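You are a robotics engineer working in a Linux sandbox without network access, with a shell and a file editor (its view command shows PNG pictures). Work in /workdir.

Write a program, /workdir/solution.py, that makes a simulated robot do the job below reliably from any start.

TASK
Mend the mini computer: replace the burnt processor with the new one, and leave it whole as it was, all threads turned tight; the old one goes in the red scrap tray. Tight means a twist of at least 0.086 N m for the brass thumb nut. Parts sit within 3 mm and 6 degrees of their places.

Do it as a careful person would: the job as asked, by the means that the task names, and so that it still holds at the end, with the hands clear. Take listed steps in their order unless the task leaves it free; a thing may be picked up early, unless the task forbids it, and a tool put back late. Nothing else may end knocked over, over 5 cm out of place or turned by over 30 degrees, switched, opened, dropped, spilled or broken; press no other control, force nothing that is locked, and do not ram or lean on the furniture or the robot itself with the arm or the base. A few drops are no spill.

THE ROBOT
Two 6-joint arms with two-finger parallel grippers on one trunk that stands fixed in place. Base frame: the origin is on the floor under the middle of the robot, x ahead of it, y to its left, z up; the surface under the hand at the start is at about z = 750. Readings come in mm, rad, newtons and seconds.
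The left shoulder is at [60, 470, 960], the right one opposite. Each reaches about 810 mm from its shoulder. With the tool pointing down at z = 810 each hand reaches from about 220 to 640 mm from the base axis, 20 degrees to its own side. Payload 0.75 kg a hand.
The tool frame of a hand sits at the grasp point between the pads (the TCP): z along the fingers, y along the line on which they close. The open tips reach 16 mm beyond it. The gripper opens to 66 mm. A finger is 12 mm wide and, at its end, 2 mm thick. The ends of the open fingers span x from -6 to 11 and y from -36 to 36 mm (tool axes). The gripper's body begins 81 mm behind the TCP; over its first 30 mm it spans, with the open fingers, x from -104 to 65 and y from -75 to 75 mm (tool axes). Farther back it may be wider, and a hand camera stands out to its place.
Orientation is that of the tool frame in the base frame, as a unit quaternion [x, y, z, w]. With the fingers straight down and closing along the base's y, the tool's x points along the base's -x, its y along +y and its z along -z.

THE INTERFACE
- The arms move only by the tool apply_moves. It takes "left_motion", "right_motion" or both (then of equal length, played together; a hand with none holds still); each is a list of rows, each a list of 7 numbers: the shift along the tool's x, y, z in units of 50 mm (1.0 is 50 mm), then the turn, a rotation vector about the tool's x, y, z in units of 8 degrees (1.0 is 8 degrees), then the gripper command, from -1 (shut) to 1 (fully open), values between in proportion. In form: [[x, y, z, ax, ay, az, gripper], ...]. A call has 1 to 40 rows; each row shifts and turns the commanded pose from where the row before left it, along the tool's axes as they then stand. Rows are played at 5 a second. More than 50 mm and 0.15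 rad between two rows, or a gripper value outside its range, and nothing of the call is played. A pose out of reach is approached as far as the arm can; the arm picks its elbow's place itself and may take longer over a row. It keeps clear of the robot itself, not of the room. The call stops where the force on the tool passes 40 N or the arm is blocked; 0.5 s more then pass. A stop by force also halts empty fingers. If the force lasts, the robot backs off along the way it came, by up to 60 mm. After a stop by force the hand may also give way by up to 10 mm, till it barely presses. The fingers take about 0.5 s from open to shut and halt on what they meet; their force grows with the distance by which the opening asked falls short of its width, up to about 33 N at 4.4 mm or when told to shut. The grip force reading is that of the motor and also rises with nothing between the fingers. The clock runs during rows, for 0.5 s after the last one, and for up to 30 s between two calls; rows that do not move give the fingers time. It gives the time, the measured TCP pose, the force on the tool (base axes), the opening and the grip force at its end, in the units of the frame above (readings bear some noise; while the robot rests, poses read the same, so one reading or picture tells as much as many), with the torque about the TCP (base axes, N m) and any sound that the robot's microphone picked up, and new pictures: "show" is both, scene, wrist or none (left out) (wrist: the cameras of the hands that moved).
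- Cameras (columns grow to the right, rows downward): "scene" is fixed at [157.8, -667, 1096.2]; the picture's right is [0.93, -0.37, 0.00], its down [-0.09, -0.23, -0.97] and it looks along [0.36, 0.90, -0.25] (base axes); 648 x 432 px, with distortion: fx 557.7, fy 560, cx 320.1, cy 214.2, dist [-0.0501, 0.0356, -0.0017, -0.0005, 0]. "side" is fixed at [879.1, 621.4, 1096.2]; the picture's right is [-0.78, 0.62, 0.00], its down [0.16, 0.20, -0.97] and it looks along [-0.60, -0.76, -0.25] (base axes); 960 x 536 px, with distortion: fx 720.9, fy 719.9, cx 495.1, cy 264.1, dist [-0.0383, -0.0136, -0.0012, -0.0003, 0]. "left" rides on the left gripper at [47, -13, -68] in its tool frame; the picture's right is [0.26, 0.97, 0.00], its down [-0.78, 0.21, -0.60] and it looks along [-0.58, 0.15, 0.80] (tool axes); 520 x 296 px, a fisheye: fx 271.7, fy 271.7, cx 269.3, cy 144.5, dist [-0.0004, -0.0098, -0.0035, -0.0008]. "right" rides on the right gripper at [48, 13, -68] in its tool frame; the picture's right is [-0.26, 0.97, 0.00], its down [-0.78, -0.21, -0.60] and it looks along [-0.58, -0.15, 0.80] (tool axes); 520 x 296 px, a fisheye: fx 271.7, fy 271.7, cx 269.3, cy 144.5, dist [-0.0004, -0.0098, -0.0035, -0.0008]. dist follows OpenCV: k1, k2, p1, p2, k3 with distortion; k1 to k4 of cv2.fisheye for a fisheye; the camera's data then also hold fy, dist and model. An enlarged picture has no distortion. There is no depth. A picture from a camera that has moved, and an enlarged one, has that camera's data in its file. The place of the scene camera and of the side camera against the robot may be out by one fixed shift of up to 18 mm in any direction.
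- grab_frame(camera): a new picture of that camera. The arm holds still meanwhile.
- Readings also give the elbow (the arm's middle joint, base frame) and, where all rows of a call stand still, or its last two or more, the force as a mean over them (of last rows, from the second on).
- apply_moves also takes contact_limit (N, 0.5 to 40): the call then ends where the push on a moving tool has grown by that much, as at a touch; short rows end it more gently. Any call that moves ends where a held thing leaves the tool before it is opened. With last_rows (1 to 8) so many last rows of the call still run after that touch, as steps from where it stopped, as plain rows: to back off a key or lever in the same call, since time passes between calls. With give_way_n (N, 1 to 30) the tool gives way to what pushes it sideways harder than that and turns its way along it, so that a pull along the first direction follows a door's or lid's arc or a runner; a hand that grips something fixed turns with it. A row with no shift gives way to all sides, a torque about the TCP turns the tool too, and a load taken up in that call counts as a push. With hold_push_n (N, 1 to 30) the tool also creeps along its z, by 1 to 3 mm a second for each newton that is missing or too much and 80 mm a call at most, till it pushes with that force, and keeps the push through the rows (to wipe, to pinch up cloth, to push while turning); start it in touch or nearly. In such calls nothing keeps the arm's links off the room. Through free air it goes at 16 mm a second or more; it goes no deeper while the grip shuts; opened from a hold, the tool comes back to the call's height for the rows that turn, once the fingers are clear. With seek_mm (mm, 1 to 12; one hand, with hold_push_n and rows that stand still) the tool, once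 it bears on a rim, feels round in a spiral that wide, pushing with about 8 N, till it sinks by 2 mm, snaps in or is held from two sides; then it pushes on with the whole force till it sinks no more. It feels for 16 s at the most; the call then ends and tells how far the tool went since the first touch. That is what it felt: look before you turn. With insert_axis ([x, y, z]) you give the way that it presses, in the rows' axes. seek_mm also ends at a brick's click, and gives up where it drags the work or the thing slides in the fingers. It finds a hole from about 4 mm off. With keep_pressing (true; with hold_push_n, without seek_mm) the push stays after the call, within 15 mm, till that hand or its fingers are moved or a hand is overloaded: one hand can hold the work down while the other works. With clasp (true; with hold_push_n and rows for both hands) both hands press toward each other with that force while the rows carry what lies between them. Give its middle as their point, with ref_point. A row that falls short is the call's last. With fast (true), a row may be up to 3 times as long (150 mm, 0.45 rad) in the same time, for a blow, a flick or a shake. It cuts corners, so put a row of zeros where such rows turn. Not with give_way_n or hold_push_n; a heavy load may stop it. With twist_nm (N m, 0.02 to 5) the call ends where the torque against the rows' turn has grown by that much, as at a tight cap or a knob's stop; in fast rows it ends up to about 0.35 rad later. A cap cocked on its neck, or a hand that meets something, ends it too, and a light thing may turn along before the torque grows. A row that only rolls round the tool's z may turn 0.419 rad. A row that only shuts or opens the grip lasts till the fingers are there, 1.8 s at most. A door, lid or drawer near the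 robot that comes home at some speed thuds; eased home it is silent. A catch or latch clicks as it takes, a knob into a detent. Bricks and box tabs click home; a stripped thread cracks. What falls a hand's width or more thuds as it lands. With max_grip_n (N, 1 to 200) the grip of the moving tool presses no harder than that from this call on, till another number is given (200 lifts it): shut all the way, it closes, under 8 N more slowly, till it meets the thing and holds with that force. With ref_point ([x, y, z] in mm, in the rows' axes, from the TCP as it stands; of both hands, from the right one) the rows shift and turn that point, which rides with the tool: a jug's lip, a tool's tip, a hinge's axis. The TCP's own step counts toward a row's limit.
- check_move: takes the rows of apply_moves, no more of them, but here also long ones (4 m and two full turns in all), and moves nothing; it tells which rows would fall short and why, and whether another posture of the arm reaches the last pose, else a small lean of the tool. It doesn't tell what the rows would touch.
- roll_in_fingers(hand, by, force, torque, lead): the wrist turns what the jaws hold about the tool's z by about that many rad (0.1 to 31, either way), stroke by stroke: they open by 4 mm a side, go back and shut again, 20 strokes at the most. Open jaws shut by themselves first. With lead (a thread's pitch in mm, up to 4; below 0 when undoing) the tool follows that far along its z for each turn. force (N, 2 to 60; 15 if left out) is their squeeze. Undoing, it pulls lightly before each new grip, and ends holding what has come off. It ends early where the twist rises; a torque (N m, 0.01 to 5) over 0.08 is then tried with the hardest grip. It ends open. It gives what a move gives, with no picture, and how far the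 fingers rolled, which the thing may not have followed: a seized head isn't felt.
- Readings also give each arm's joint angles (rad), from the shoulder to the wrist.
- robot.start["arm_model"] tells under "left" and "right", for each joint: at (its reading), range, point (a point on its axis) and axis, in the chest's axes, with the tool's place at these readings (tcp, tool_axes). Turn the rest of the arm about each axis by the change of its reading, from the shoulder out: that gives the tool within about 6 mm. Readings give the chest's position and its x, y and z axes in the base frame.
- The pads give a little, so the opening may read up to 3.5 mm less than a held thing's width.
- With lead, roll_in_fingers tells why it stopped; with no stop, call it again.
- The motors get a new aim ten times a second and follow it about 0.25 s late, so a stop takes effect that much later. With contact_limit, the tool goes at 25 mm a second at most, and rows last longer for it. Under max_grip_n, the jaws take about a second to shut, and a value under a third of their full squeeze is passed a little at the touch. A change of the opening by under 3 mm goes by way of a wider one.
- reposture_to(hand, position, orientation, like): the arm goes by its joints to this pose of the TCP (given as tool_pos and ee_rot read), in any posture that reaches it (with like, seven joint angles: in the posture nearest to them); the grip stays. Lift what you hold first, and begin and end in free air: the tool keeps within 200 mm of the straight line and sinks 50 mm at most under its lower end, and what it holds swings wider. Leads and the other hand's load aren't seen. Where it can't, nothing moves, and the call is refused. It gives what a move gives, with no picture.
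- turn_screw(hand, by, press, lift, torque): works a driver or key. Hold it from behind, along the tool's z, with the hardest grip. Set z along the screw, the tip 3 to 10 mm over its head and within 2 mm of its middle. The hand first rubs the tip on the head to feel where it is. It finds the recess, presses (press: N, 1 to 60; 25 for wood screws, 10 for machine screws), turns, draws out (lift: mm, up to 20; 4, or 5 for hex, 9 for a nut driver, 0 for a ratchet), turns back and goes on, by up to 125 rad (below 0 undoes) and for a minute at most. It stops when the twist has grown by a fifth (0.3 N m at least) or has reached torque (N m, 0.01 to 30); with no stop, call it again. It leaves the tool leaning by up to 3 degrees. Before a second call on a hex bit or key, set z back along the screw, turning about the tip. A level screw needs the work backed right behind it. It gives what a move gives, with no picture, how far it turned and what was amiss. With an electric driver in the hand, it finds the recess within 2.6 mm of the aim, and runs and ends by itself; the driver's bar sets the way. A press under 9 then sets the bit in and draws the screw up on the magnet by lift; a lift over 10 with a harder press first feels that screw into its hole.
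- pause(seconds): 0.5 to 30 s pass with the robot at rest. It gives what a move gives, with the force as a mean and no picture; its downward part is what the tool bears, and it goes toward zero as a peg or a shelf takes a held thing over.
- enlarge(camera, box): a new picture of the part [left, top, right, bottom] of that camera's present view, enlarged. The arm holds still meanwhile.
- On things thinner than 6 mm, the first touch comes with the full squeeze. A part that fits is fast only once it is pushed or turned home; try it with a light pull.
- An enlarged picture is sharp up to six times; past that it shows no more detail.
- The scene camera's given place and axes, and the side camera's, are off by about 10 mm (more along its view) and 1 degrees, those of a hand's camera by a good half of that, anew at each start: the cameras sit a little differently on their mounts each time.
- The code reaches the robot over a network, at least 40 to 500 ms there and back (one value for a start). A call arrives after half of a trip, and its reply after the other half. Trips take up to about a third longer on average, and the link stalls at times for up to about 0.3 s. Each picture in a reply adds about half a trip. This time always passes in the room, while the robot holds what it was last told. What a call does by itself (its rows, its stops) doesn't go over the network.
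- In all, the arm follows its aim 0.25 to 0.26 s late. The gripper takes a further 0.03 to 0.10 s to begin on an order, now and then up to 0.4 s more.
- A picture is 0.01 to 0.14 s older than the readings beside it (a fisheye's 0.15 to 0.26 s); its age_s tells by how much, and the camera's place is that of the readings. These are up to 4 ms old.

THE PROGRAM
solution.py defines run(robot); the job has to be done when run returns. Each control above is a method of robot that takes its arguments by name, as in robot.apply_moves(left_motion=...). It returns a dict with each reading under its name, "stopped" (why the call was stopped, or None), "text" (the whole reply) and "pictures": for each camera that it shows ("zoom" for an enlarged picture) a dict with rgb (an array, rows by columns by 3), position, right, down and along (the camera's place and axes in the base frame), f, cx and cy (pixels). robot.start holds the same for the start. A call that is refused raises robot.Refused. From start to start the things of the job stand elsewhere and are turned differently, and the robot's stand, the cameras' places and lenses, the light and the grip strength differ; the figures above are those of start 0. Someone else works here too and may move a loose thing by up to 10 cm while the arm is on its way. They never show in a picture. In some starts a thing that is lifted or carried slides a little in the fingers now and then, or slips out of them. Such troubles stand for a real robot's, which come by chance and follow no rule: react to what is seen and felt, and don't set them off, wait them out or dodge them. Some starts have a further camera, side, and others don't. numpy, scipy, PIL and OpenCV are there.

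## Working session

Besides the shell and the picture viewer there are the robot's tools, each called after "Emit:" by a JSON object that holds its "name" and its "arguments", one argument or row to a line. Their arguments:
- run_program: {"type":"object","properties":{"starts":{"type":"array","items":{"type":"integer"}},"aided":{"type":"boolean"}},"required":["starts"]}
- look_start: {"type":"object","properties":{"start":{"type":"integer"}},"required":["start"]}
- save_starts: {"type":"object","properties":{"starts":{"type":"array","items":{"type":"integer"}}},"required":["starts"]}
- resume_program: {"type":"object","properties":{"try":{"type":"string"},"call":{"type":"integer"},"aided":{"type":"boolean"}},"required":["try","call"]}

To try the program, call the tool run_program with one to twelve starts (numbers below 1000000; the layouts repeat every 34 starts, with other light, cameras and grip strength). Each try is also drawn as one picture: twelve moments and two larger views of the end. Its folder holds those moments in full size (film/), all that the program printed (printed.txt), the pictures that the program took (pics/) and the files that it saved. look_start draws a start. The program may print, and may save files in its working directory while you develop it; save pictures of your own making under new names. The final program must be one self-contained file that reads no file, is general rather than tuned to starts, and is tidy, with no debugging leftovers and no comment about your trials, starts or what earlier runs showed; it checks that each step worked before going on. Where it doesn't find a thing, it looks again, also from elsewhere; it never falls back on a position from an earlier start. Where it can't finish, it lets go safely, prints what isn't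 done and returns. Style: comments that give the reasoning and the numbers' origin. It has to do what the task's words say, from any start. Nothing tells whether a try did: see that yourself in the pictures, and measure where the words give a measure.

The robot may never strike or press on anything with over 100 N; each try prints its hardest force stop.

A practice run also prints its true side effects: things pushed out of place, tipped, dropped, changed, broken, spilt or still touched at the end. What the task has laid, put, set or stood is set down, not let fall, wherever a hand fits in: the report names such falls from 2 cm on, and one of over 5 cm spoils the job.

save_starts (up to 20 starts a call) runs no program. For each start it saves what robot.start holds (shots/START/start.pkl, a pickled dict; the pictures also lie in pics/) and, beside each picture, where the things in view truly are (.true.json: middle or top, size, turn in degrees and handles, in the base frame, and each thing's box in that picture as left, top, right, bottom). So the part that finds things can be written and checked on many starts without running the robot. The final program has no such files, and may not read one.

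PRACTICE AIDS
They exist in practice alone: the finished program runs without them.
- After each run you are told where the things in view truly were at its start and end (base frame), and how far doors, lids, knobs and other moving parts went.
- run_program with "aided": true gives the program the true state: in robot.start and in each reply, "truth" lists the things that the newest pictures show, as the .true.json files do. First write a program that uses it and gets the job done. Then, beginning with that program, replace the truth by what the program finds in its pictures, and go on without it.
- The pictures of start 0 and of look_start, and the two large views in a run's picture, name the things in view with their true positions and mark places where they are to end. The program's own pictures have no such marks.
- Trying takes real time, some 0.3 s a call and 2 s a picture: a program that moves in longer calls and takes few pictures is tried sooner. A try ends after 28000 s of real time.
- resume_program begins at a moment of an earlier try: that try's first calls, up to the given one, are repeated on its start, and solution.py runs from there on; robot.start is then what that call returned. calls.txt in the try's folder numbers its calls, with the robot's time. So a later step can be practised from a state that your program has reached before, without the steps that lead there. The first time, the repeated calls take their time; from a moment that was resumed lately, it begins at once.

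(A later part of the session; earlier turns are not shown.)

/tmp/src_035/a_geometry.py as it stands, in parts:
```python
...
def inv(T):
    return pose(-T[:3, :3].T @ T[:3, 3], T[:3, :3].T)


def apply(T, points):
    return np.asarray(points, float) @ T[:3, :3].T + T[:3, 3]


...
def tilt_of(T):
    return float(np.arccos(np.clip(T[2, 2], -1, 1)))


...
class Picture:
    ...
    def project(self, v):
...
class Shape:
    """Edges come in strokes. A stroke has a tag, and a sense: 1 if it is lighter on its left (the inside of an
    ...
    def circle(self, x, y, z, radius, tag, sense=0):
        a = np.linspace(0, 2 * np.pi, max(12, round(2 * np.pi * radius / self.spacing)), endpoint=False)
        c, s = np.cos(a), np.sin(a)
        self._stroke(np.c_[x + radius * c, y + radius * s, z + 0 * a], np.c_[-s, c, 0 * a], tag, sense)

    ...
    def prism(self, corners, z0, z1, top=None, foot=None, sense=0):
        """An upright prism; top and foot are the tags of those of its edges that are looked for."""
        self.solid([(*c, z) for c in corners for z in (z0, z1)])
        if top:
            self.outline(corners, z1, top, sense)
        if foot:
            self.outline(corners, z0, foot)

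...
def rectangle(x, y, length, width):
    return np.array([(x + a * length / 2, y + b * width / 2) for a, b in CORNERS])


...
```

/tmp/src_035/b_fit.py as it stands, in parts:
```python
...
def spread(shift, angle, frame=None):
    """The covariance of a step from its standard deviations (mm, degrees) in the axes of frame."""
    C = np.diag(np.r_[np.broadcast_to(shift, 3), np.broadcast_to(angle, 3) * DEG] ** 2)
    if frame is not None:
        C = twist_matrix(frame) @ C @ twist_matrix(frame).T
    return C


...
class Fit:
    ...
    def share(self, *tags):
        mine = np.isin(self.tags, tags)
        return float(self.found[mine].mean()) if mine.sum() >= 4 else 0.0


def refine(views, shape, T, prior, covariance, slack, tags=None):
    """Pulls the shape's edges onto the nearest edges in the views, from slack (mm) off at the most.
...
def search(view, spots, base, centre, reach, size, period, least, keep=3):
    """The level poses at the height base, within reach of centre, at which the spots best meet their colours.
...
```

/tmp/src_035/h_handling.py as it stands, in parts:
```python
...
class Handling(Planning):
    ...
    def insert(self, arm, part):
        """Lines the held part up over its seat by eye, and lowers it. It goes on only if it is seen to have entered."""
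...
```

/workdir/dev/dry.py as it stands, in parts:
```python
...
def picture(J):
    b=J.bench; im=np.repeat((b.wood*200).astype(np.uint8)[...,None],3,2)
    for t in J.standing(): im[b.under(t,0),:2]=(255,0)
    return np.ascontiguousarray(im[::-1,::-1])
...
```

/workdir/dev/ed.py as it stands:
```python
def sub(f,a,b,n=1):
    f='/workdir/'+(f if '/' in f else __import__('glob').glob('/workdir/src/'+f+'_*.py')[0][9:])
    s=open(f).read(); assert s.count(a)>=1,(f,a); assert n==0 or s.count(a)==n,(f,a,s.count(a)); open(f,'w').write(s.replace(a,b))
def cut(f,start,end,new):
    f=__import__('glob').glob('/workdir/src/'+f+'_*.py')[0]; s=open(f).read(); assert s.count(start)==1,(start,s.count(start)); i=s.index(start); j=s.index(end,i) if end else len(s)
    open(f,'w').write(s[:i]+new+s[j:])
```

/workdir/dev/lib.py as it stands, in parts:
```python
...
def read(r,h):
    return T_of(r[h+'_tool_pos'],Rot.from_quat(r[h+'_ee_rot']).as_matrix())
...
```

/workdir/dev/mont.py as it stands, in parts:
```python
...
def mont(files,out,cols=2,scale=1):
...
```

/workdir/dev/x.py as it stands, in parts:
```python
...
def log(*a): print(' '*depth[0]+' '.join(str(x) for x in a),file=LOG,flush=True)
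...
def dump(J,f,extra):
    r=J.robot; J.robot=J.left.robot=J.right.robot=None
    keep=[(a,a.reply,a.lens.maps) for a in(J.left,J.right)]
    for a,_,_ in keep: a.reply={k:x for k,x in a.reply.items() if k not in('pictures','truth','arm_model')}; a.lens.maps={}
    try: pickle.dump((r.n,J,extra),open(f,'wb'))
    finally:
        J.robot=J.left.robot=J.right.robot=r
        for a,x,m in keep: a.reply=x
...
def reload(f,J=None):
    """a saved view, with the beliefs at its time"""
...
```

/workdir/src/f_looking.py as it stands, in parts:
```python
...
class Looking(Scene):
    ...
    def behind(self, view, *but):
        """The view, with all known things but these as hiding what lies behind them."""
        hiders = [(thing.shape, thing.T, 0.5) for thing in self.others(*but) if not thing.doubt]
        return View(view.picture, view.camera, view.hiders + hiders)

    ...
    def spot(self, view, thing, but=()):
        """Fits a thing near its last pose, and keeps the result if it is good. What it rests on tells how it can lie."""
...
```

View /tmp/m.png

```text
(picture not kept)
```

```bash
cd /workdir; cat src/b_fit.py; grep -n -A14 '^def bar' src/c_models.py
```

```text
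# ----------------------------------------------------------------------------
# Fitting a shape's edges to pictures
# ----------------------------------------------------------------------------

def twist_matrix(T):
    """Takes a small step in the axes of T to the same step in the axes that T is given in."""
    R, p = T[:3, :3], T[:3, 3]
    return np.block([[R, np.cross(p, R.T).T], [np.zeros((3, 3)), R]])


def spread(shift, angle, frame=None):
    """The covariance of a step from its standard deviations (mm, degrees) in the axes of frame."""
    C = np.diag(np.r_[np.broadcast_to(shift, 3), np.broadcast_to(angle, 3) * DEG] ** 2)
    if frame is not None:
        C = twist_matrix(frame) @ C @ twist_matrix(frame).T
    return C


class View:
    """A picture, the camera's pose in some frame, and what may hide edges: (shape, pose, swell) in that frame."""

    def __init__(self, picture, camera, hiders=()):
        self.picture, self.camera, self.hiders = picture, camera, list(hiders)
        self.explained = None       # a mask of the pixels whose edges belong to other things

    def without_known_edges(self):
        """The view in which the hiders' own edges can't be taken for those of something else."""
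        view = View(self.picture, self.camera, self.hiders)
        view.explained = np.zeros((self.picture.height, self.picture.width), np.uint8)
        for hider in self.hiders:
            others = View(self.picture, self.camera, [other for other in self.hiders if other is not hider])
            _, _, pixels, normals, _, scale = others.edges(*hider[:2])
            along = normals[:, ::-1] * (1, -1) * scale[:, None]
            cv2.polylines(view.explained, np.int32(np.stack([pixels - along, pixels + along], 1) + 0.5), False, 1, 3)
        return view

    def edges(self, shape, T, tags=None):
        """The edge points in sight: strokes, points, pixels, normals and the pixels' rates with a step of T."""
        picture, eye = self.picture, self.camera[:3, 3]
        to_camera = inv(self.camera) @ T
        points, tangents, strokes = shape.edges(apply(inv(T), eye))
        pixels = picture.project(apply(to_camera, points))
        keep = picture.holds(pixels, 4)
        if self.explained is not None:
            keep[keep] = self.explained[tuple(np.int32(pixels[keep, ::-1] + 0.5).T)] == 0
        if tags is not None:
            keep &= np.array([tag in tags for tag in shape.tags])[strokes]
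        for other, where, swell in [(shape, T, -0.05)] + self.hiders:
            keep[keep] = ~other.hides(apply(inv(where), eye), apply(inv(where) @ T, points[keep]), swell)
        points, tangents, strokes, pixels = points[keep], tangents[keep], strokes[keep], pixels[keep]
        rate = np.stack([picture.project(apply(to_camera, points + 0.01 * axis)) - pixels
                         for axis in np.eye(3)], -1) * 100
        along = np.einsum("nij,nj->ni", rate, tangents)
        scale = np.linalg.norm(rate, axis=(1, 2)) / np.sqrt(2)
        rate = np.concatenate([rate, np.cross(points[:, None], rate)], -1)
        normals = unit(along)[:, ::-1] * (-1, 1)
        keep = np.linalg.norm(along, axis=1) > 0.2 * scale     # an edge seen end on shows no line
        return strokes[keep], points[keep], pixels[keep], normals[keep], rate[keep], scale[keep]

    def plan(self, image, x, y, z):
        """The image as it falls on a level grid of points; NaN where these are out of sight."""
        points = np.stack([x, y, np.full_like(x, z)], -1)
        pixels = self.picture.project(apply(inv(self.camera), points))
        seen = self.picture.holds(pixels)
        for other, where, swell in self.hiders:
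            seen[seen] = ~other.hides(apply(inv(where), self.camera[:3, 3]), apply(inv(where), points[seen]), swell + 1.5)
        return np.where(seen, self.picture.sample(pixels, image), np.nan).astype(np.float32)

    def peaks(self, pixels, normals, senses, reach):
        """Across each edge point: the offsets (px) of the steps in tone, and how sure each is (0 to 1)."""
        across = np.arange(-reach - 2, reach + 3, dtype=float)
        line = pixels[:, None] + across[:, None] * normals[:, None]
        along = (normals[:, ::-1] * (1, -1))[:, None]
        tone = sum(self.picture.sample(line + k * along) for k in (-3, -1.5, 0, 1.5, 3)) / 5
        change = (tone[:, 2:] - tone[:, :-2]) / 2
        slope = np.linalg.norm(change, axis=-1) * (change.sum(-1) * senses[:, None] <= 0)
        before, here, after = slope[:, :-2], slope[:, 1:-1], slope[:, 2:]
        peak = (here > before) & (here >= after) & self.picture.holds(line[:, 2:-2])
        offsets = across[2:-2] + np.where(peak, (after - before) / np.maximum(4 * here - 2 * before - 2 * after, 1e-6), 0)
        # Between dark faces a smaller step counts: it is weighed as a step in the tone's square root.
        strength = here ** 2 * 64 / (tone[:, 2:-2].mean(-1) + 4)
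        return offsets, peak * strength / (strength + FAINT_EDGE ** 2)


class Fit:
    """A fitted pose, its covariance (a step in its own axes), and the share of its edges that were found."""

    def __init__(self, T, covariance, found, tags):
        self.T, self.covariance, self.found, self.tags = T, covariance, found, tags
        self.count = len(found)
        self.score = float(found.mean()) if len(found) else 0.0

    def share(self, *tags):
        mine = np.isin(self.tags, tags)
        return float(self.found[mine].mean()) if mine.sum() >= 4 else 0.0


def refine(views, shape, T, prior, covariance, slack, tags=None):
    """Pulls the shape's edges onto the nearest edges in the views, from slack (mm) off at the most.

    Each point is drawn to a weighted mean of the steps in tone across it. The window narrows from
    round to round, so that single strong edges nearby don't catch the fit early.
    """
    information = np.linalg.inv(covariance)
    windows = np.geomspace(max(slack, 0.3) / 1.5, 0.08, 4 + int(2 * np.log2(max(slack, 0.3) / 0.3)))
    for group in np.array_split(windows, max(2, len(windows) // 3)):
        parts = []
        for k, view in enumerate(views):
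            strokes, _, pixels, normals, rate, scale = view.edges(shape, T, tags)
            if len(strokes):
                parts.append((strokes, np.einsum("ni,nij->nj", normals, rate), scale, pixels, normals, view))
        if not parts:
            return Fit(T, covariance, np.zeros(0), np.zeros(0, str))
        strokes, J, scale = (np.concatenate([part[i] for part in parts]) for i in range(3))
        reach = int(min(60, 3 + 2.5 * group[0] * np.median(scale)))
        steps = [view.peaks(pixels, normals, np.array(shape.senses)[own], reach) for own, _, _, pixels, normals, view in parts]
        offsets, sure = (np.concatenate(x) for x in zip(*steps))
        # The points of one edge share its errors of about 0.07 mm, so a long edge doesn't count without end.
        variance = 0.4 ** 2 + np.bincount(strokes)[strokes] * (0.07 * scale) ** 2
        drift, step = gap_between(prior, T), np.zeros(6)
        for window in np.repeat(group, 3):
            width = np.maximum(window * scale, 0.8)[:, None]
            weight = sure * np.exp(-0.5 * ((offsets - (J @ step)[:, None]) / width) ** 2)
            total = weight.sum(1)
            aim = (weight * offsets).sum(1) / np.maximum(total, 1e-9)
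            scatter = (weight * (offsets - aim[:, None]) ** 2).sum(1) / np.maximum(total, 1e-9)
            trust = total / (total + 0.3) / (variance + scatter)
            H = J.T @ (J * trust[:, None]) + information
            step = np.linalg.solve(H, J.T @ (trust * aim) - information @ drift)
        T = nudge(T, step)
    width = np.maximum(0.15 * scale, 0.9)[:, None]
    found = (sure * np.exp(-0.5 * ((offsets - (J @ step)[:, None]) / width) ** 2)).max(1)
    return Fit(T, np.linalg.inv(H), found, np.array(shape.tags)[strokes])


def screw(steps):
    """The poses that a constant screw motion by each step leads to: turns about far axes stay exact."""
    v, w = steps[:, :3], steps[:, 3:]
    angle = np.maximum(np.linalg.norm(w, axis=1, keepdims=True), 1e-4)
    wv = np.cross(w, v)
    return turn(w), v + (1 - np.cos(angle)) / angle ** 2 * wv + (angle - np.sin(angle)) / angle ** 3 * np.cross(w, wv)


def scan(view, shape, T, covariance, tags, budget, keep):
    """The likeliest poses within 3 standard deviations of T, the grid's pitch (mm) and the uncertainty it leaves.

    The poses tried form a grid along those directions of the uncertainty that move the edges most.
    """
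    _, points, pixels, normals, rate, scale = view.edges(shape, T, tags)
    if len(points) < 10:
        return [], 0.0, covariance
    few = slice(None, None, 1 + len(points) // 160)
    points, normals, rate, scale = points[few], normals[few], rate[few], np.median(scale)
    root = np.linalg.cholesky(covariance)
    _, effect, axes = np.linalg.svd(rate.reshape(-1, 6) @ root / np.sqrt(len(points)), full_matrices=False)
    axes = axes @ root.T
    pitch = 3.0
    while np.prod(2 * np.round(3 * effect / pitch) + 1) > budget:
        pitch *= 1.1
    counts = np.round(3 * effect / pitch).astype(int)
    grid = np.stack(np.meshgrid(*[np.arange(-n, n + 1) * pitch / e for n, e in zip(counts, effect)], indexing="ij"), -1)
    inside = np.linalg.norm(grid, axis=-1) < 3.7
    R, p = screw(grid[inside] @ axes)
    sectors = np.round(np.arctan2(normals[:, 1], normals[:, 0]) / (np.pi / 8)).astype(int) % 8
    means = []
    for some in np.array_split(np.arange(len(p)), 1 + len(p) // 1000):
        moved = apply(inv(view.camera) @ T, points @ R[some].transpose(0, 2, 1) + p[some, None])
        v, u, seen = view.picture.cells(moved)
        means.append((view.picture.edge_maps(0.5 * pitch)[sectors, v, u] * seen).mean(1))
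    scores, index = np.zeros(inside.shape), np.zeros(inside.shape, int)
    scores[inside] = np.concatenate(means)
    index[inside] = np.arange(len(p))
    tops = np.argwhere((scores == ndimage.maximum_filter(scores, 3)) & (scores > 0))
    tops = sorted(map(tuple, tops), key=lambda top: -scores[top])[:keep]
    left = axes.T @ np.diag(np.minimum(1, 0.6 * pitch / effect) ** 2) @ axes
    return [T @ pose(p[index[top]], R[index[top]]) for top in tops], pitch / scale, left


def locate(views, shape, T, covariance, tags=None, budget=20000):
    """The best fit of the shape near T, however many edges of other things lie between."""
    view = views[0]
    starts, pitch, left = scan(view, shape, T, covariance, tags, budget, 5)
    fits = [refine(views, shape, start, T, covariance, max(0.6, 1.2 * pitch), tags) for start in [T] + starts]
    if pitch > 1.5:
        # A coarse grid tells roughly where to look: a finer one goes round each of its best places.
        for start in starts:
            nearer, fine, _ = scan(view, shape, start, left, tags, budget // 3, 2)
            fits += [refine(views, shape, near, T, covariance, max(0.6, 1.2 * fine), tags) for near in nearer]
    most = max(1, np.median([fit.count for fit in fits]))
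    best = max(fits, key=lambda fit: fit.score * min(1, fit.count / most))
    return refine(views, shape, best.T, T, covariance, 0.6, tags)


def search(view, spots, base, centre, reach, size, period, least, keep=3):
    """The level poses at the height base, within reach of centre, at which the spots best meet their colours.

    The score is the geometric mean over the colours, so that each of them has to be there.
    """
    pitch = float(np.clip(size / 25, 2, 5))
    steps = np.arange(-reach, reach + pitch, pitch)
    x, y = np.meshgrid(centre[0] + steps, centre[1] + steps, indexing="ij")
    yaws = np.arange(0, period or 1e-9, 10 * DEG)
    scores = np.ones((len(yaws), *x.shape), np.float32)
    for tint, points in spots:
        layer = np.nan_to_num(view.plan(view.picture.tint(tint), x, y, base + points[0, 2]), nan=0.15)
        for k, yaw in enumerate(yaws):
            cells = np.round((points @ turn((0, 0, -yaw)))[:, :2] / pitch).astype(int)
            middle = np.abs(cells).max()
            kernel = np.zeros((2 * middle + 1,) * 2, np.float32)
            np.add.at(kernel, tuple((cells + middle).T), 1 / len(cells))
            scores[k] *= cv2.filter2D(layer, -1, kernel, borderType=cv2.BORDER_CONSTANT) + 0.01
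    best, turned, found = scores.max(0) ** (1 / len(spots)), scores.argmax(0), []
    while len(found) < keep and best.max() > least:
        cell = np.unravel_index(best.argmax(), best.shape)
        found.append((flat(x[cell], y[cell], base, yaws[turned[cell]]), float(best[cell])))
        best[np.hypot(x - x[cell], y - y[cell]) < size / 2] = 0
    return found


class Clues:
    """What one view tells for or against each of very many poses of a shape of that size: its edges and its colours."""

    def __init__(self, view, shape, size):
        picture = view.picture
        self.picture, self.to_camera, self.shape = picture, inv(view.camera), shape
        self.faces = np.prod(size) / size * size.min() / np.prod(size)      # the areas of its box's sides, the largest being 1
        pixels = np.stack(np.meshgrid(np.arange(2.0, picture.width, 5), np.arange(2.0, picture.height, 5)), -1)
        ends = apply(view.camera, 600 * picture.rays(pixels.reshape(-1, 2)))
        hidden = np.any([other.hides(apply(inv(T), view.camera[:3, 3]), apply(inv(T), ends), swell)
                         for other, T, swell in view.hiders], 0)
        self.free = cv2.resize(np.float32(~hidden).reshape(pixels.shape[:2]), (picture.width, picture.height))
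        self.tints = [picture.tint(tint) * self.free for tint, _ in shape.spots]
        self.underside = shape.underside and picture.tint(shape.underside) * self.free
        if size[1] < 20:        # a slim thing is in no patch of its colour that is much wider
            square = np.ones((int(3 * size[1] * picture.f[0] / 250),) * 2, np.uint8)
            self.tints = [np.maximum(tint - cv2.morphologyEx(np.maximum(tint, 1 - self.free), cv2.MORPH_OPEN, square), 0)
                          for tint in self.tints]

    def weigh(self, R, p, blur):
        """For the edges and for each colour: how much of it is found, and how much is in sight. blur is in mm."""
        picture, shape = self.picture, self.shape
        R, p = np.float32(self.to_camera[:3, :3] @ R).transpose(0, 2, 1), np.float32(apply(self.to_camera, p))[:, None]
        blur *= picture.f[0] / 250
        sight = (R @ unit(p).transpose(0, 2, 1))[..., 0]
        area = np.minimum(np.abs(sight) @ self.faces, 1)
        points, tangents = thinned(shape.points, 70) @ R + p, thinned(shape.tangents, 70) @ R
        along = tangents[..., :2] * points[..., 2:] - points[..., :2] * tangents[..., 2:]
        sectors = np.round(np.arctan2(along[..., 0], -along[..., 1]) / (np.pi / 8)).astype(int) % 8
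        rows, columns, seen = picture.cells(points)
        layers = [(picture.edge_maps(max(1, blur))[sectors, rows, columns], seen * self.free[rows, columns])]
        below = shape.underside and cv2.GaussianBlur(self.underside, (0, 0), blur)
        for tint, (_, spots) in zip(self.tints, shape.spots):
            rows, columns, seen = picture.cells(thinned(spots, 20) @ R + p)
            found = cv2.GaussianBlur(tint, (0, 0), blur)[rows, columns]
            if shape.underside:
                found = np.where(sight[:, 2:] > 0, below[rows, columns], found)
            layers.append((found, seen * self.free[rows, columns]))
        return np.array([((found * seen).mean(1), seen.mean(1)) for found, seen in layers]) * area


def thinned(points, most):
    return np.float32(points[::1 + (len(points) - 1) // most])


def ranked(fits, clues):
    """The fits that have about the right colours, the best first: by the edges found beyond chance, and by the colours."""
    poses = np.array([fit.T for fit in fits])
    sums = sum(clue.weigh(poses[:, :3, :3], poses[:, :3, 3], 0.7) for clue in clues)[1:]
    colours = np.mean(sums[:, 0] / (sums[:, 1] + 0.1), 0)
    merits = colours * [np.sum(fit.found - 0.3) for fit in fits]
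    return [fits[k] for k in np.argsort(-merits) if colours[k] > 0.4]


def breed(clues, R, middles, possible):
    """The likeliest poses for a thing that may lie anyhow, grown from random ones (turns R about their middles).

    Each round keeps the best, but only a few from any one spot, and tries small changes to them in sharper pictures.
    """
    shape, random = clues[0].shape, np.random.default_rng(0)
    middle = (shape.points.min(0) + shape.points.max(0)) / 2
    squares = ((shape.points - middle) ** 2).mean(0)
    levers = np.sqrt(squares.sum() - squares)
    for blur in (6, 5, 4, 3, 2.5, 2, 1.5, 1):
        sums = np.concatenate([sum(clue.weigh(R[some], middles[some] - R[some] @ middle, blur) for clue in clues)
                               for some in np.array_split(np.arange(len(R)), 1 + len(R) // 6000)], -1)
        shares = sums[:, 0] / (sums[:, 1] + 2)      # what is seen only once, or edge on, counts for less
        scores = np.exp(np.log(shares[1:] + 0.04).mean(0)) * (shares[0] + 0.12)
        best = np.argsort(-scores)[:3000]
        best = best[possible(middles[best])]
        kinds = np.c_[np.round(middles[best] / (2 * blur)), np.round(2 * R[best, :, 2])]
        best = best[np.sort(np.unique(kinds, axis=0, return_index=True)[1])]
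        spots = np.unique(np.round(middles[best, :2] / 45), axis=0, return_inverse=True)[1].ravel()
        ranks = np.tril(spots[:, None] == spots).sum(1)
        best, ranks = best[ranks <= 30][:360], ranks[ranks <= 30][:360]
        tops = [pose(middles[k] - R[k] @ middle, R[k]) for k in (*best[:4], *best[4:][ranks[4:] == 1][:6])]
        parents = best[(len(best) * random.random(5000) ** 1.5).astype(int)]
        steps = random.normal(size=(5000, 6)) * blur * random.choice([0.4, 1, 2], (5000, 1))
        R, middles = np.r_[R[best], R[parents] @ turn(steps[:, 3:] / levers)], np.r_[middles[best], middles[parents] + steps[:, :3]]
    return tops
103:def bar():
104-    shape = Shape(1.5)
105-    shape.prism(rectangle(0, 0, 107.9, 12), 0.3, 5.5, top="bar", foot="bar")
106-    shape.paint(patch(0, 0, 100, 5, 5), 5.6, "blue")
107-    shape.spacing = 0.8
108-    for side in (-1, 1):
109-        shape.circle(side * STUD_X, 0, 6, 3.0, "hole")
110-    return shape
111-
112-
113-def sink():
114-    shape = Shape(2.5)
115-    shape.prism(rectangle(0, 0, 56.1, 56.1), 0, 21.8, foot="block")
116-    for fin in np.arange(-7, 8) * 3.91:
117-        for side in (-1, 1):
```

```bash
cd /workdir; export OMP_NUM_THREADS=1 OPENBLAS_NUM_THREADS=1; cat > /tmp/hole.py <<'E'
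import sys; sys.path.insert(0,'/workdir/dev')
from x import *
import glob,re
J=None; last=[]
f0=Looking.fit
def fit(s,*a,**k):
    r=f0(s,*a,**k); last.append(r); return r
Looking.fit=fit
for R in sorted(glob.glob('/workdir/runs/03[345]_start*'))[int(sys.argv[1])::2]:
    seen=set(); L=open(R+'/log.txt').read()
    for g in re.finditer(r'(\d+) fit clamp bar (\S+) (BAD)? (.*)',L):
        n=int(g.group(1))
        if n in seen or not os.path.exists('%s/%03d_v.pkl'%(R,n)): continue
        seen.add(n); J,view,d=reload('%s/%03d_v.pkl'%(R,n),J)
        for t in J.things: t.doubt=0
        if re.search(r' %d fit computer'%n,L): J.spot(view,J.computer,(J.computer,J.bar))
        J.spot(view,J.bar,(J.computer,J.bar)); r=last[-1]
        k='held' if 'hand' in g.group(4) else 'seat' if 'SEAT' in g.group(4) else 'free'
        print(R[-3:],n,k,'%.2f'%r.score,'%.2f'%r.share('hole'),(r.tags=='hole').sum(),'%.0f'%(tilt_of(r.T)/DEG),flush=True)
E
(python /tmp/hole.py 0 > /tmp/h0.txt 2>&1 &); python /tmp/hole.py 1 > /tmp/h1.txt 2>&1; sleep 20; cat /tmp/h0.txt /tmp/h1.txt | sort -k5,5n | head -70 | column -c 160; cat /tmp/h0.txt /tmp/h1.txt | wc -l; cat /tmp/h0.txt /tmp/h1.txt | awk '$5>0.4' | sort -k4,4n | head -12 | column -c 160
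```

```text
571bash: column: command not found
bash: column: command not found
```

```bash
cat /tmp/h0.txt /tmp/h1.txt | sort -k5,5n | head -90 | paste - - - ; echo; cat /tmp/h0.txt /tmp/h1.txt | awk '$5>0.4' | sort -k4,4n | head -12 | paste - - -
```

```text
227 695 held 0.77 0.00 0 1	227 697 held 0.72 0.00 0 1	228 316 held 0.80 0.00 1 0
239 251 held 0.67 0.13 23 0	231 362 free 0.51 0.17 48 1	233 295 free 0.52 0.18 35 0
231 360 free 0.54 0.20 48 1	233 299 held 0.57 0.21 34 1	231 343 free 0.50 0.22 48 1
232 383 held 0.60 0.25 43 0	232 353 held 0.60 0.26 48 1	232 361 held 0.59 0.26 48 1
232 366 held 0.60 0.26 43 0	232 381 held 0.62 0.26 43 0	233 301 held 0.56 0.26 34 1
239 402 held 0.65 0.26 30 1	212 397 held 0.57 0.27 45 0	232 434 held 0.62 0.27 41 0
235 292 held 0.66 0.27 48 0	207 483 free 0.80 0.28 48 0	213 362 held 0.77 0.28 24 0
232 326 held 0.63 0.28 37 1	232 345 held 0.63 0.28 39 1	232 378 held 0.62 0.28 41 1
232 386 held 0.64 0.28 38 0	232 432 held 0.63 0.28 41 0	235 276 free 0.81 0.28 48 0
218 317 free 0.75 0.29 48 1	231 336 free 0.51 0.29 48 1	231 341 free 0.52 0.29 48 0
231 353 free 0.56 0.29 48 1	232 336 held 0.63 0.29 37 1	232 421 held 0.65 0.29 39 1
232 427 held 0.63 0.29 37 0	232 429 held 0.64 0.29 39 1	232 443 held 0.63 0.29 37 1
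232 463 held 0.63 0.29 33 0	235 189 free 0.81 0.29 48 0	213 350 held 0.77 0.30 24 2
218 229 held 0.65 0.30 37 1	218 236 free 0.75 0.30 48 1	223 393 free 0.85 0.30 48 0
223 399 held 0.74 0.30 48 2	232 371 held 0.63 0.30 39 0	232 376 held 0.63 0.30 39 0
232 450 held 0.63 0.30 37 1	211 217 held 0.67 0.31 35 0	223 258 held 0.75 0.31 48 1
232 368 held 0.64 0.31 39 1	212 278 held 0.60 0.32 43 2	212 379 free 0.74 0.32 48 0
218 319 free 0.68 0.32 48 1	218 326 held 0.65 0.32 37 1	218 330 held 0.67 0.32 37 1
220 324 held 0.76 0.32 24 0	235 278 free 0.79 0.32 48 0	212 387 held 0.60 0.33 45 2
212 390 held 0.60 0.33 45 0	212 393 held 0.60 0.33 45 0	213 356 held 0.78 0.33 24 0
213 358 held 0.77 0.33 24 0	213 360 held 0.75 0.33 24 0	218 328 held 0.66 0.33 37 1
231 327 free 0.25 0.33 39 1	231 397 held 0.68 0.33 39 0	207 485 free 0.76 0.34 48 1
210 304 held 0.68 0.34 41 1	210 317 held 0.65 0.34 41 0	212 395 held 0.59 0.34 45 0
213 208 held 0.71 0.34 24 1	221 670 free 0.60 0.34 48 1	231 358 free 0.49 0.34 48 1
207 495 held 0.69 0.35 48 0	210 201 held 0.67 0.35 45 2	210 308 held 0.67 0.35 41 1
210 311 held 0.66 0.35 41 0	211 324 held 0.66 0.35 36 1	211 326 held 0.65 0.35 36 1
220 221 held 0.78 0.35 24 1	220 227 free 0.68 0.35 48 1	227 683 free 0.82 0.35 24 0
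227 685 free 0.60 0.35 24 0	231 334 free 0.50 0.35 48 4	232 211 held 0.65 0.35 37 1
232 441 held 0.66 0.35 33 1	233 292 free 0.56 0.35 24 1	235 286 held 0.66 0.35 48 1
211 320 held 0.63 0.36 36 1	215 310 held 0.78 0.36 24 0	220 322 held 0.81 0.36 24 2

227 653 free 0.56 0.46 48 0	227 708 free 0.56 0.46 48 1	227 726 free 0.57 0.46 48 1
221 675 free 0.59 0.46 48 1	221 579 free 0.60 0.46 40 0	227 732 held 0.60 0.47 24 3
233 309 held 0.60 0.45 24 3	227 690 free 0.61 0.42 24 0	227 650 free 0.62 0.47 39 1
227 451 free 0.63 0.46 39 1	233 315 held 0.63 0.44 24 2	233 317 held 0.63 0.41 24 2
```

```bash
cd /workdir; export OMP_NUM_THREADS=1 OPENBLAS_NUM_THREADS=1; cat > /tmp/hole2.py <<'E'
import sys; sys.path.insert(0,'/workdir/dev')
from x import *
import glob,re
J=None; last=[]
f0=Looking.fit
def fit(s,*a,**k):
    r=f0(s,*a,**k); last.append(r); return r
Looking.fit=fit
rows=[l.split() for l in open('/tmp/h0.txt').readlines()+open('/tmp/h1.txt').readlines()]
rows=[r for r in rows if float(r[3])>0.7 and int(r[5])==48][::7][:24]
ims=[];D=[]
for r in rows:
    R=glob.glob('/workdir/runs/03[345]_start'+r[0])[0]; n=int(r[1])
    J,view,d=reload('%s/%03d_v.pkl'%(R,n),J)
    if r[2]!='free': J.spot(view,J.computer,(J.computer,J.bar))
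    J.spot(view,J.bar,(J.computer,J.bar)); T=last[-1].T; D.append((J.behind(view,J.bar),T))
    for side in (-1,1):
        g=np.arange(-9,9,.1); X,Y=np.meshgrid(g+side*46,g); P=apply(inv(view.camera)@T,np.stack([X,Y,0*X+5.8],-1))
        px=np.float32(view.picture.project(P)); im=cv2.remap(view.picture.rgb,px[...,0],px[...,1],cv2.INTER_CUBIC)
        for a in np.arange(0,6.28,.3): cv2.circle(im,(int(90+30*np.cos(a)),int(90+30*np.sin(a))),1,(255,0,0))
        ims.append(im)
pickle.dump([(T) for v,T in D],open('/tmp/barT.pkl','wb'))
mont(ims[:40],'/tmp/m.png',8,1)
for rad in (2.5,2.65,2.8,3.0):
  for z in (5.5,5.8,6.0):
   for sx in (46,):
    s=Shape(1.5); s.prism(rectangle(0,0,107.9,12),.3,5.5,top='bar',foot='bar'); s.spacing=.8
    for side in (-1,1): s.circle(side*sx,0,z,rad,'hole')
    F=[refine([v],s,T,T,spread(1,1),.6) for v,T in D]
    print(rad,z,sx,'%.2f %.2f'%(np.mean([f.share('hole') for f in F]),np.mean([f.share('bar') for f in F])))
E
python /tmp/hole2.py; grep -n -A12 'def circle' src/a_geometry.py;  grep -n -A22 'def prism' src/a_geometry.py
```

```text
2.5 5.5 46 0.77 0.87
2.5 5.8 46 0.76 0.87
2.5 6.0 46 0.71 0.86
2.65 5.5 46 0.77 0.87
2.65 5.8 46 0.77 0.86
2.65 6.0 46 0.74 0.86
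2.8 5.5 46 0.66 0.87
2.8 5.8 46 0.67 0.87
2.8 6.0 46 0.66 0.86
3.0 5.5 46 0.43 0.87
3.0 5.8 46 0.43 0.87
3.0 6.0 46 0.43 0.87
223:    def circle(self, x, y, z, radius, tag, sense=0):
224-        a = np.linspace(0, 2 * np.pi, max(12, round(2 * np.pi * radius / self.spacing)), endpoint=False)
225-        c, s = np.cos(a), np.sin(a)
226-        self._stroke(np.c_[x + radius * c, y + radius * s, z + 0 * a], np.c_[-s, c, 0 * a], tag, sense)
227-
228-    def paint(self, places, z, tint):
229-        self.spots.append((tint, np.c_[np.reshape(places, (-1, 2)), np.full(np.size(places) // 2, z)]))
230-
231-    def solid(self, vertices):
232-        vertices = np.asarray(vertices, float)
233-        planes = np.unique(ConvexHull(vertices).equations.round(4), axis=0)
234-        middle = vertices.mean(0)
235-        self.solids.append((planes, middle, np.linalg.norm(vertices - middle, axis=1).max()))
237:    def prism(self, corners, z0, z1, top=None, foot=None, sense=0):
238-        """An upright prism; top and foot are the tags of those of its edges that are looked for."""
239-        self.solid([(*c, z) for c in corners for z in (z0, z1)])
240-        if top:
241-            self.outline(corners, z1, top, sense)
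242-        if foot:
243-            self.outline(corners, z0, foot)
244-
245-    def rod(self, x, y, radius, z0, z1, top=None, foot=None, sides=None, sense=0):
246-        """An upright cylinder. Where its sides' outline lies depends on the view."""
247-        self.prism(polygon(x, y, radius, 12), z0, z1)
248-        if top:
249-            self.circle(x, y, z1, radius, top, sense)
250-        if foot:
251-            self.circle(x, y, z0, radius, foot)
252-        if sides:
253-            self.rods.append((x, y, radius, z0, z1, len(self.tags)))
254-            self.tags += [sides, sides]
255-            self.senses += [0, 0]
256-
257-    def add(self, other, T, tags):
258-        """Takes in another shape that stands at T, with those of its edges that bear one of the tags."""
259-        for planes, middle, radius in other.solids:
```

View /tmp/m.png

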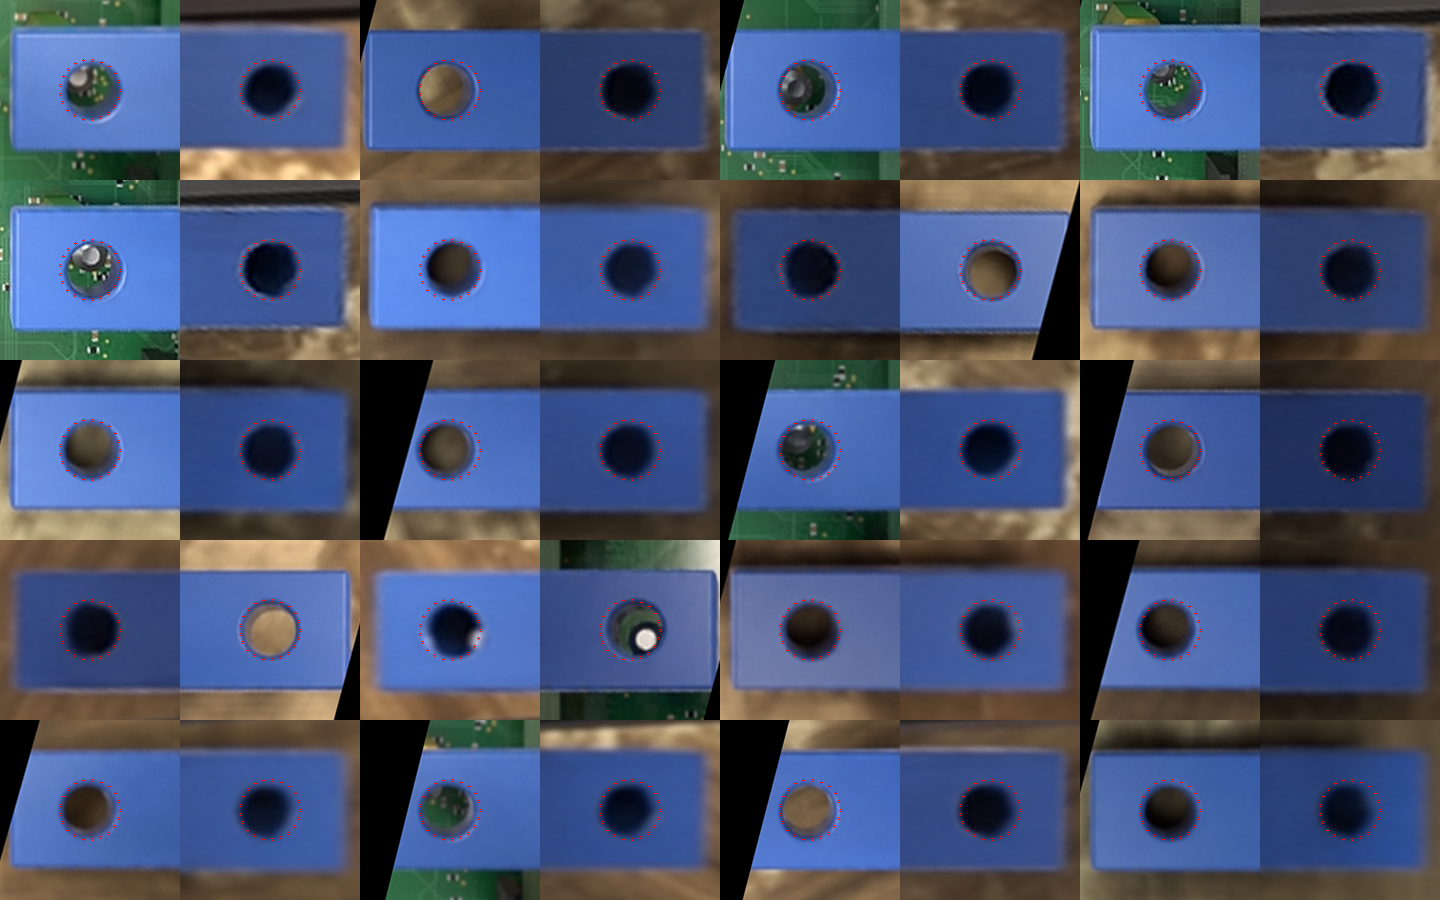

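```bash
cd /workdir; export OMP_NUM_THREADS=1 OPENBLAS_NUM_THREADS=1; python - <<'E'
import sys; sys.path.insert(0,'dev')
from ed import *
sub('c','shape.circle(side * STUD_X, 0, 6, 3.0, "hole")','shape.circle(side * STUD_X, 0, 5.6, 2.62, "hole")')
E
sed -i "s/'%.0f'%(tilt_of(r.T)\/DEG),flush/'%.0f'%(tilt_of(r.T)\/DEG),(inv(d['tool'])@r.T)[[0,2],3].round(1) if k=='held' else '',flush/" /tmp/hole.py
(python /tmp/hole.py 0 > /tmp/h0.txt 2>&1 &); python /tmp/hole.py 1 > /tmp/h1.txt 2>&1; sleep 20; cat /tmp/h0.txt /tmp/h1.txt | sort -k5,5n | head -48 | paste - - - ; echo; cat /tmp/h0.txt /tmp/h1.txt | awk '$5>0.45' | sort -k4,4n | head -12 | paste - - -; grep -h '^232.*held' /tmp/h?.txt | paste - - -
```

```text
227 695 held 0.77 0.00 0 1 [ 3.5 16.2]	227 697 held 0.72 0.00 0 1 [ 3.5 16.5]	231 336 free 0.48 0.13 42 7 
233 295 free 0.52 0.17 32 0 	233 287 free 0.50 0.19 28 4 	231 358 free 0.49 0.21 42 0 
233 299 held 0.61 0.23 31 0 [-4.5 16.9]	233 301 held 0.56 0.23 31 1 [-4.4 16.4]	231 355 free 0.55 0.24 42 1 
231 343 free 0.50 0.27 42 0 	231 341 free 0.52 0.28 42 0 	231 362 free 0.54 0.28 42 1 
231 360 free 0.55 0.29 42 1 	208 360 seat 0.71 0.31 17 2 	231 353 free 0.56 0.31 42 1 
233 292 free 0.53 0.32 28 0 	231 334 free 0.48 0.33 42 7 	218 335 seat 0.66 0.37 10 0 
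227 445 held 0.63 0.38 19 1 [-6.9 19.3]	231 327 free 0.24 0.40 37 3 	233 289 free 0.54 0.40 21 6 
233 311 held 0.61 0.42 21 4 [ 6.1 16.9]	233 315 held 0.63 0.45 21 2 [13.2 17.1]	221 675 free 0.58 0.47 42 0 
227 730 held 0.69 0.47 21 1 [-7.4 17.5]	229 367 held 0.80 0.50 32 1 [-3.4 16.3]	215 304 held 0.74 0.52 21 1 [-7.9 16.4]
232 438 held 0.69 0.52 38 1 [-9.9 19.9]	233 313 held 0.63 0.52 21 4 [ 9.4 16.3]	227 429 seat 0.68 0.53 19 1 
208 357 held 0.82 0.55 7 1 [-7.  17.1]	223 411 seat 0.82 0.55 17 1 	239 253 held 0.77 0.55 25 1 [-7.1 18.7]
205 253 seat 0.86 0.56 25 0 	225 313 held 0.75 0.56 14 2 [-5.8 15.9]	228 304 held 0.72 0.57 19 1 [-7.1 17.3]
234 348 seat 0.86 0.57 10 1 	221 568 seat 0.72 0.58 24 1 	211 326 held 0.69 0.59 31 4 [-6.7 19.2]
233 309 held 0.63 0.59 21 3 [ 1.2 17.8]	205 373 held 0.78 0.60 42 0 [-7.5 16.7]	221 670 free 0.59 0.60 42 0 
226 351 held 0.78 0.60 13 1 [-6.4 18.5]	235 282 held 0.82 0.60 42 0 [-7.3 17.7]	207 187 seat 0.80 0.61 19 1 
207 193 held 0.76 0.61 42 1 [-7.3 16. ]	211 318 held 0.79 0.61 31 1 [-6.7 17.1]	215 209 held 0.84 0.61 21 1 [-7.2 16.2]

221 675 free 0.58 0.47 42 0 	227 653 free 0.58 0.67 42 0 	221 670 free 0.59 0.60 42 0 
227 708 free 0.59 0.67 42 0 	227 726 free 0.60 0.67 42 0 	233 309 held 0.63 0.59 21 3 [ 1.2 17.8]
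233 313 held 0.63 0.52 21 4 [ 9.4 16.3]	227 688 free 0.64 0.88 21 0 	212 274 seat 0.67 0.70 18 1 
221 579 free 0.67 0.77 37 0 	227 650 free 0.67 0.76 36 1 	227 685 free 0.67 0.81 21 0 
232 211 held 0.74 0.77 32 1 [-8.4 16. ]	232 213 held 0.81 0.76 32 2 [-8.3 15.9]	232 320 held 0.79 0.77 29 1 [-7.2 17.9]
232 322 held 0.75 0.76 29 2 [-7.3 17.7]	232 326 held 0.73 0.77 29 1 [-7.3 17.8]	232 334 held 0.75 0.75 29 1 [-7.3 17.9]
232 336 held 0.73 0.76 30 0 [-7.3 17.8]	232 338 held 0.75 0.74 29 1 [-7.3 17.8]	232 345 held 0.73 0.75 30 1 [-7.3 17.8]
232 353 held 0.74 0.75 30 1 [-7.3 17.8]	232 361 held 0.75 0.76 30 2 [-7.3 17.9]	232 366 held 0.74 0.73 29 1 [-7.3 17.9]
232 368 held 0.76 0.79 30 1 [-7.4 18. ]	232 371 held 0.74 0.67 31 0 [-7.9 18.2]	232 376 held 0.74 0.76 30 0 [-7.3 17.9]
232 378 held 0.75 0.79 30 1 [-7.2 18.1]	232 381 held 0.77 0.80 30 1 [-7.2 18.1]	232 383 held 0.73 0.72 30 1 [-7.2 18. ]
232 386 held 0.76 0.75 30 1 [-7.3 18.1]	232 388 held 0.80 0.75 30 1 [-7.2 17.9]	232 408 held 0.79 0.84 28 1 [-6.8 18.1]
232 410 held 0.76 0.75 28 2 [-7. 18.]	232 418 held 0.76 0.78 28 1 [-6.9 18.1]	232 421 held 0.76 0.77 28 1 [-7.  18.2]
232 427 held 0.75 0.78 28 1 [-7.  18.2]	232 429 held 0.72 0.64 30 1 [-7.5 18.7]	232 432 held 0.75 0.77 28 1 [-6.8 18.3]
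232 434 held 0.76 0.80 29 1 [-6.9 18.7]	232 438 held 0.69 0.52 38 1 [-9.9 19.9]	232 441 held 0.75 0.76 29 1 [-6.8 18.4]
232 443 held 0.74 0.75 29 0 [-6.8 18.5]	232 448 held 0.75 0.76 29 0 [-6.8 18.6]	232 450 held 0.75 0.77 29 1 [-6.8 18.4]
232 458 held 0.75 0.81 29 0 [-6.8 18.4]	232 461 held 0.74 0.77 29 0 [-6.8 18.5]	232 463 held 0.72 0.67 29 0 [-6.8 18.8]
232 465 held 0.75 0.83 11 1 [-6.6 18.4]		
```

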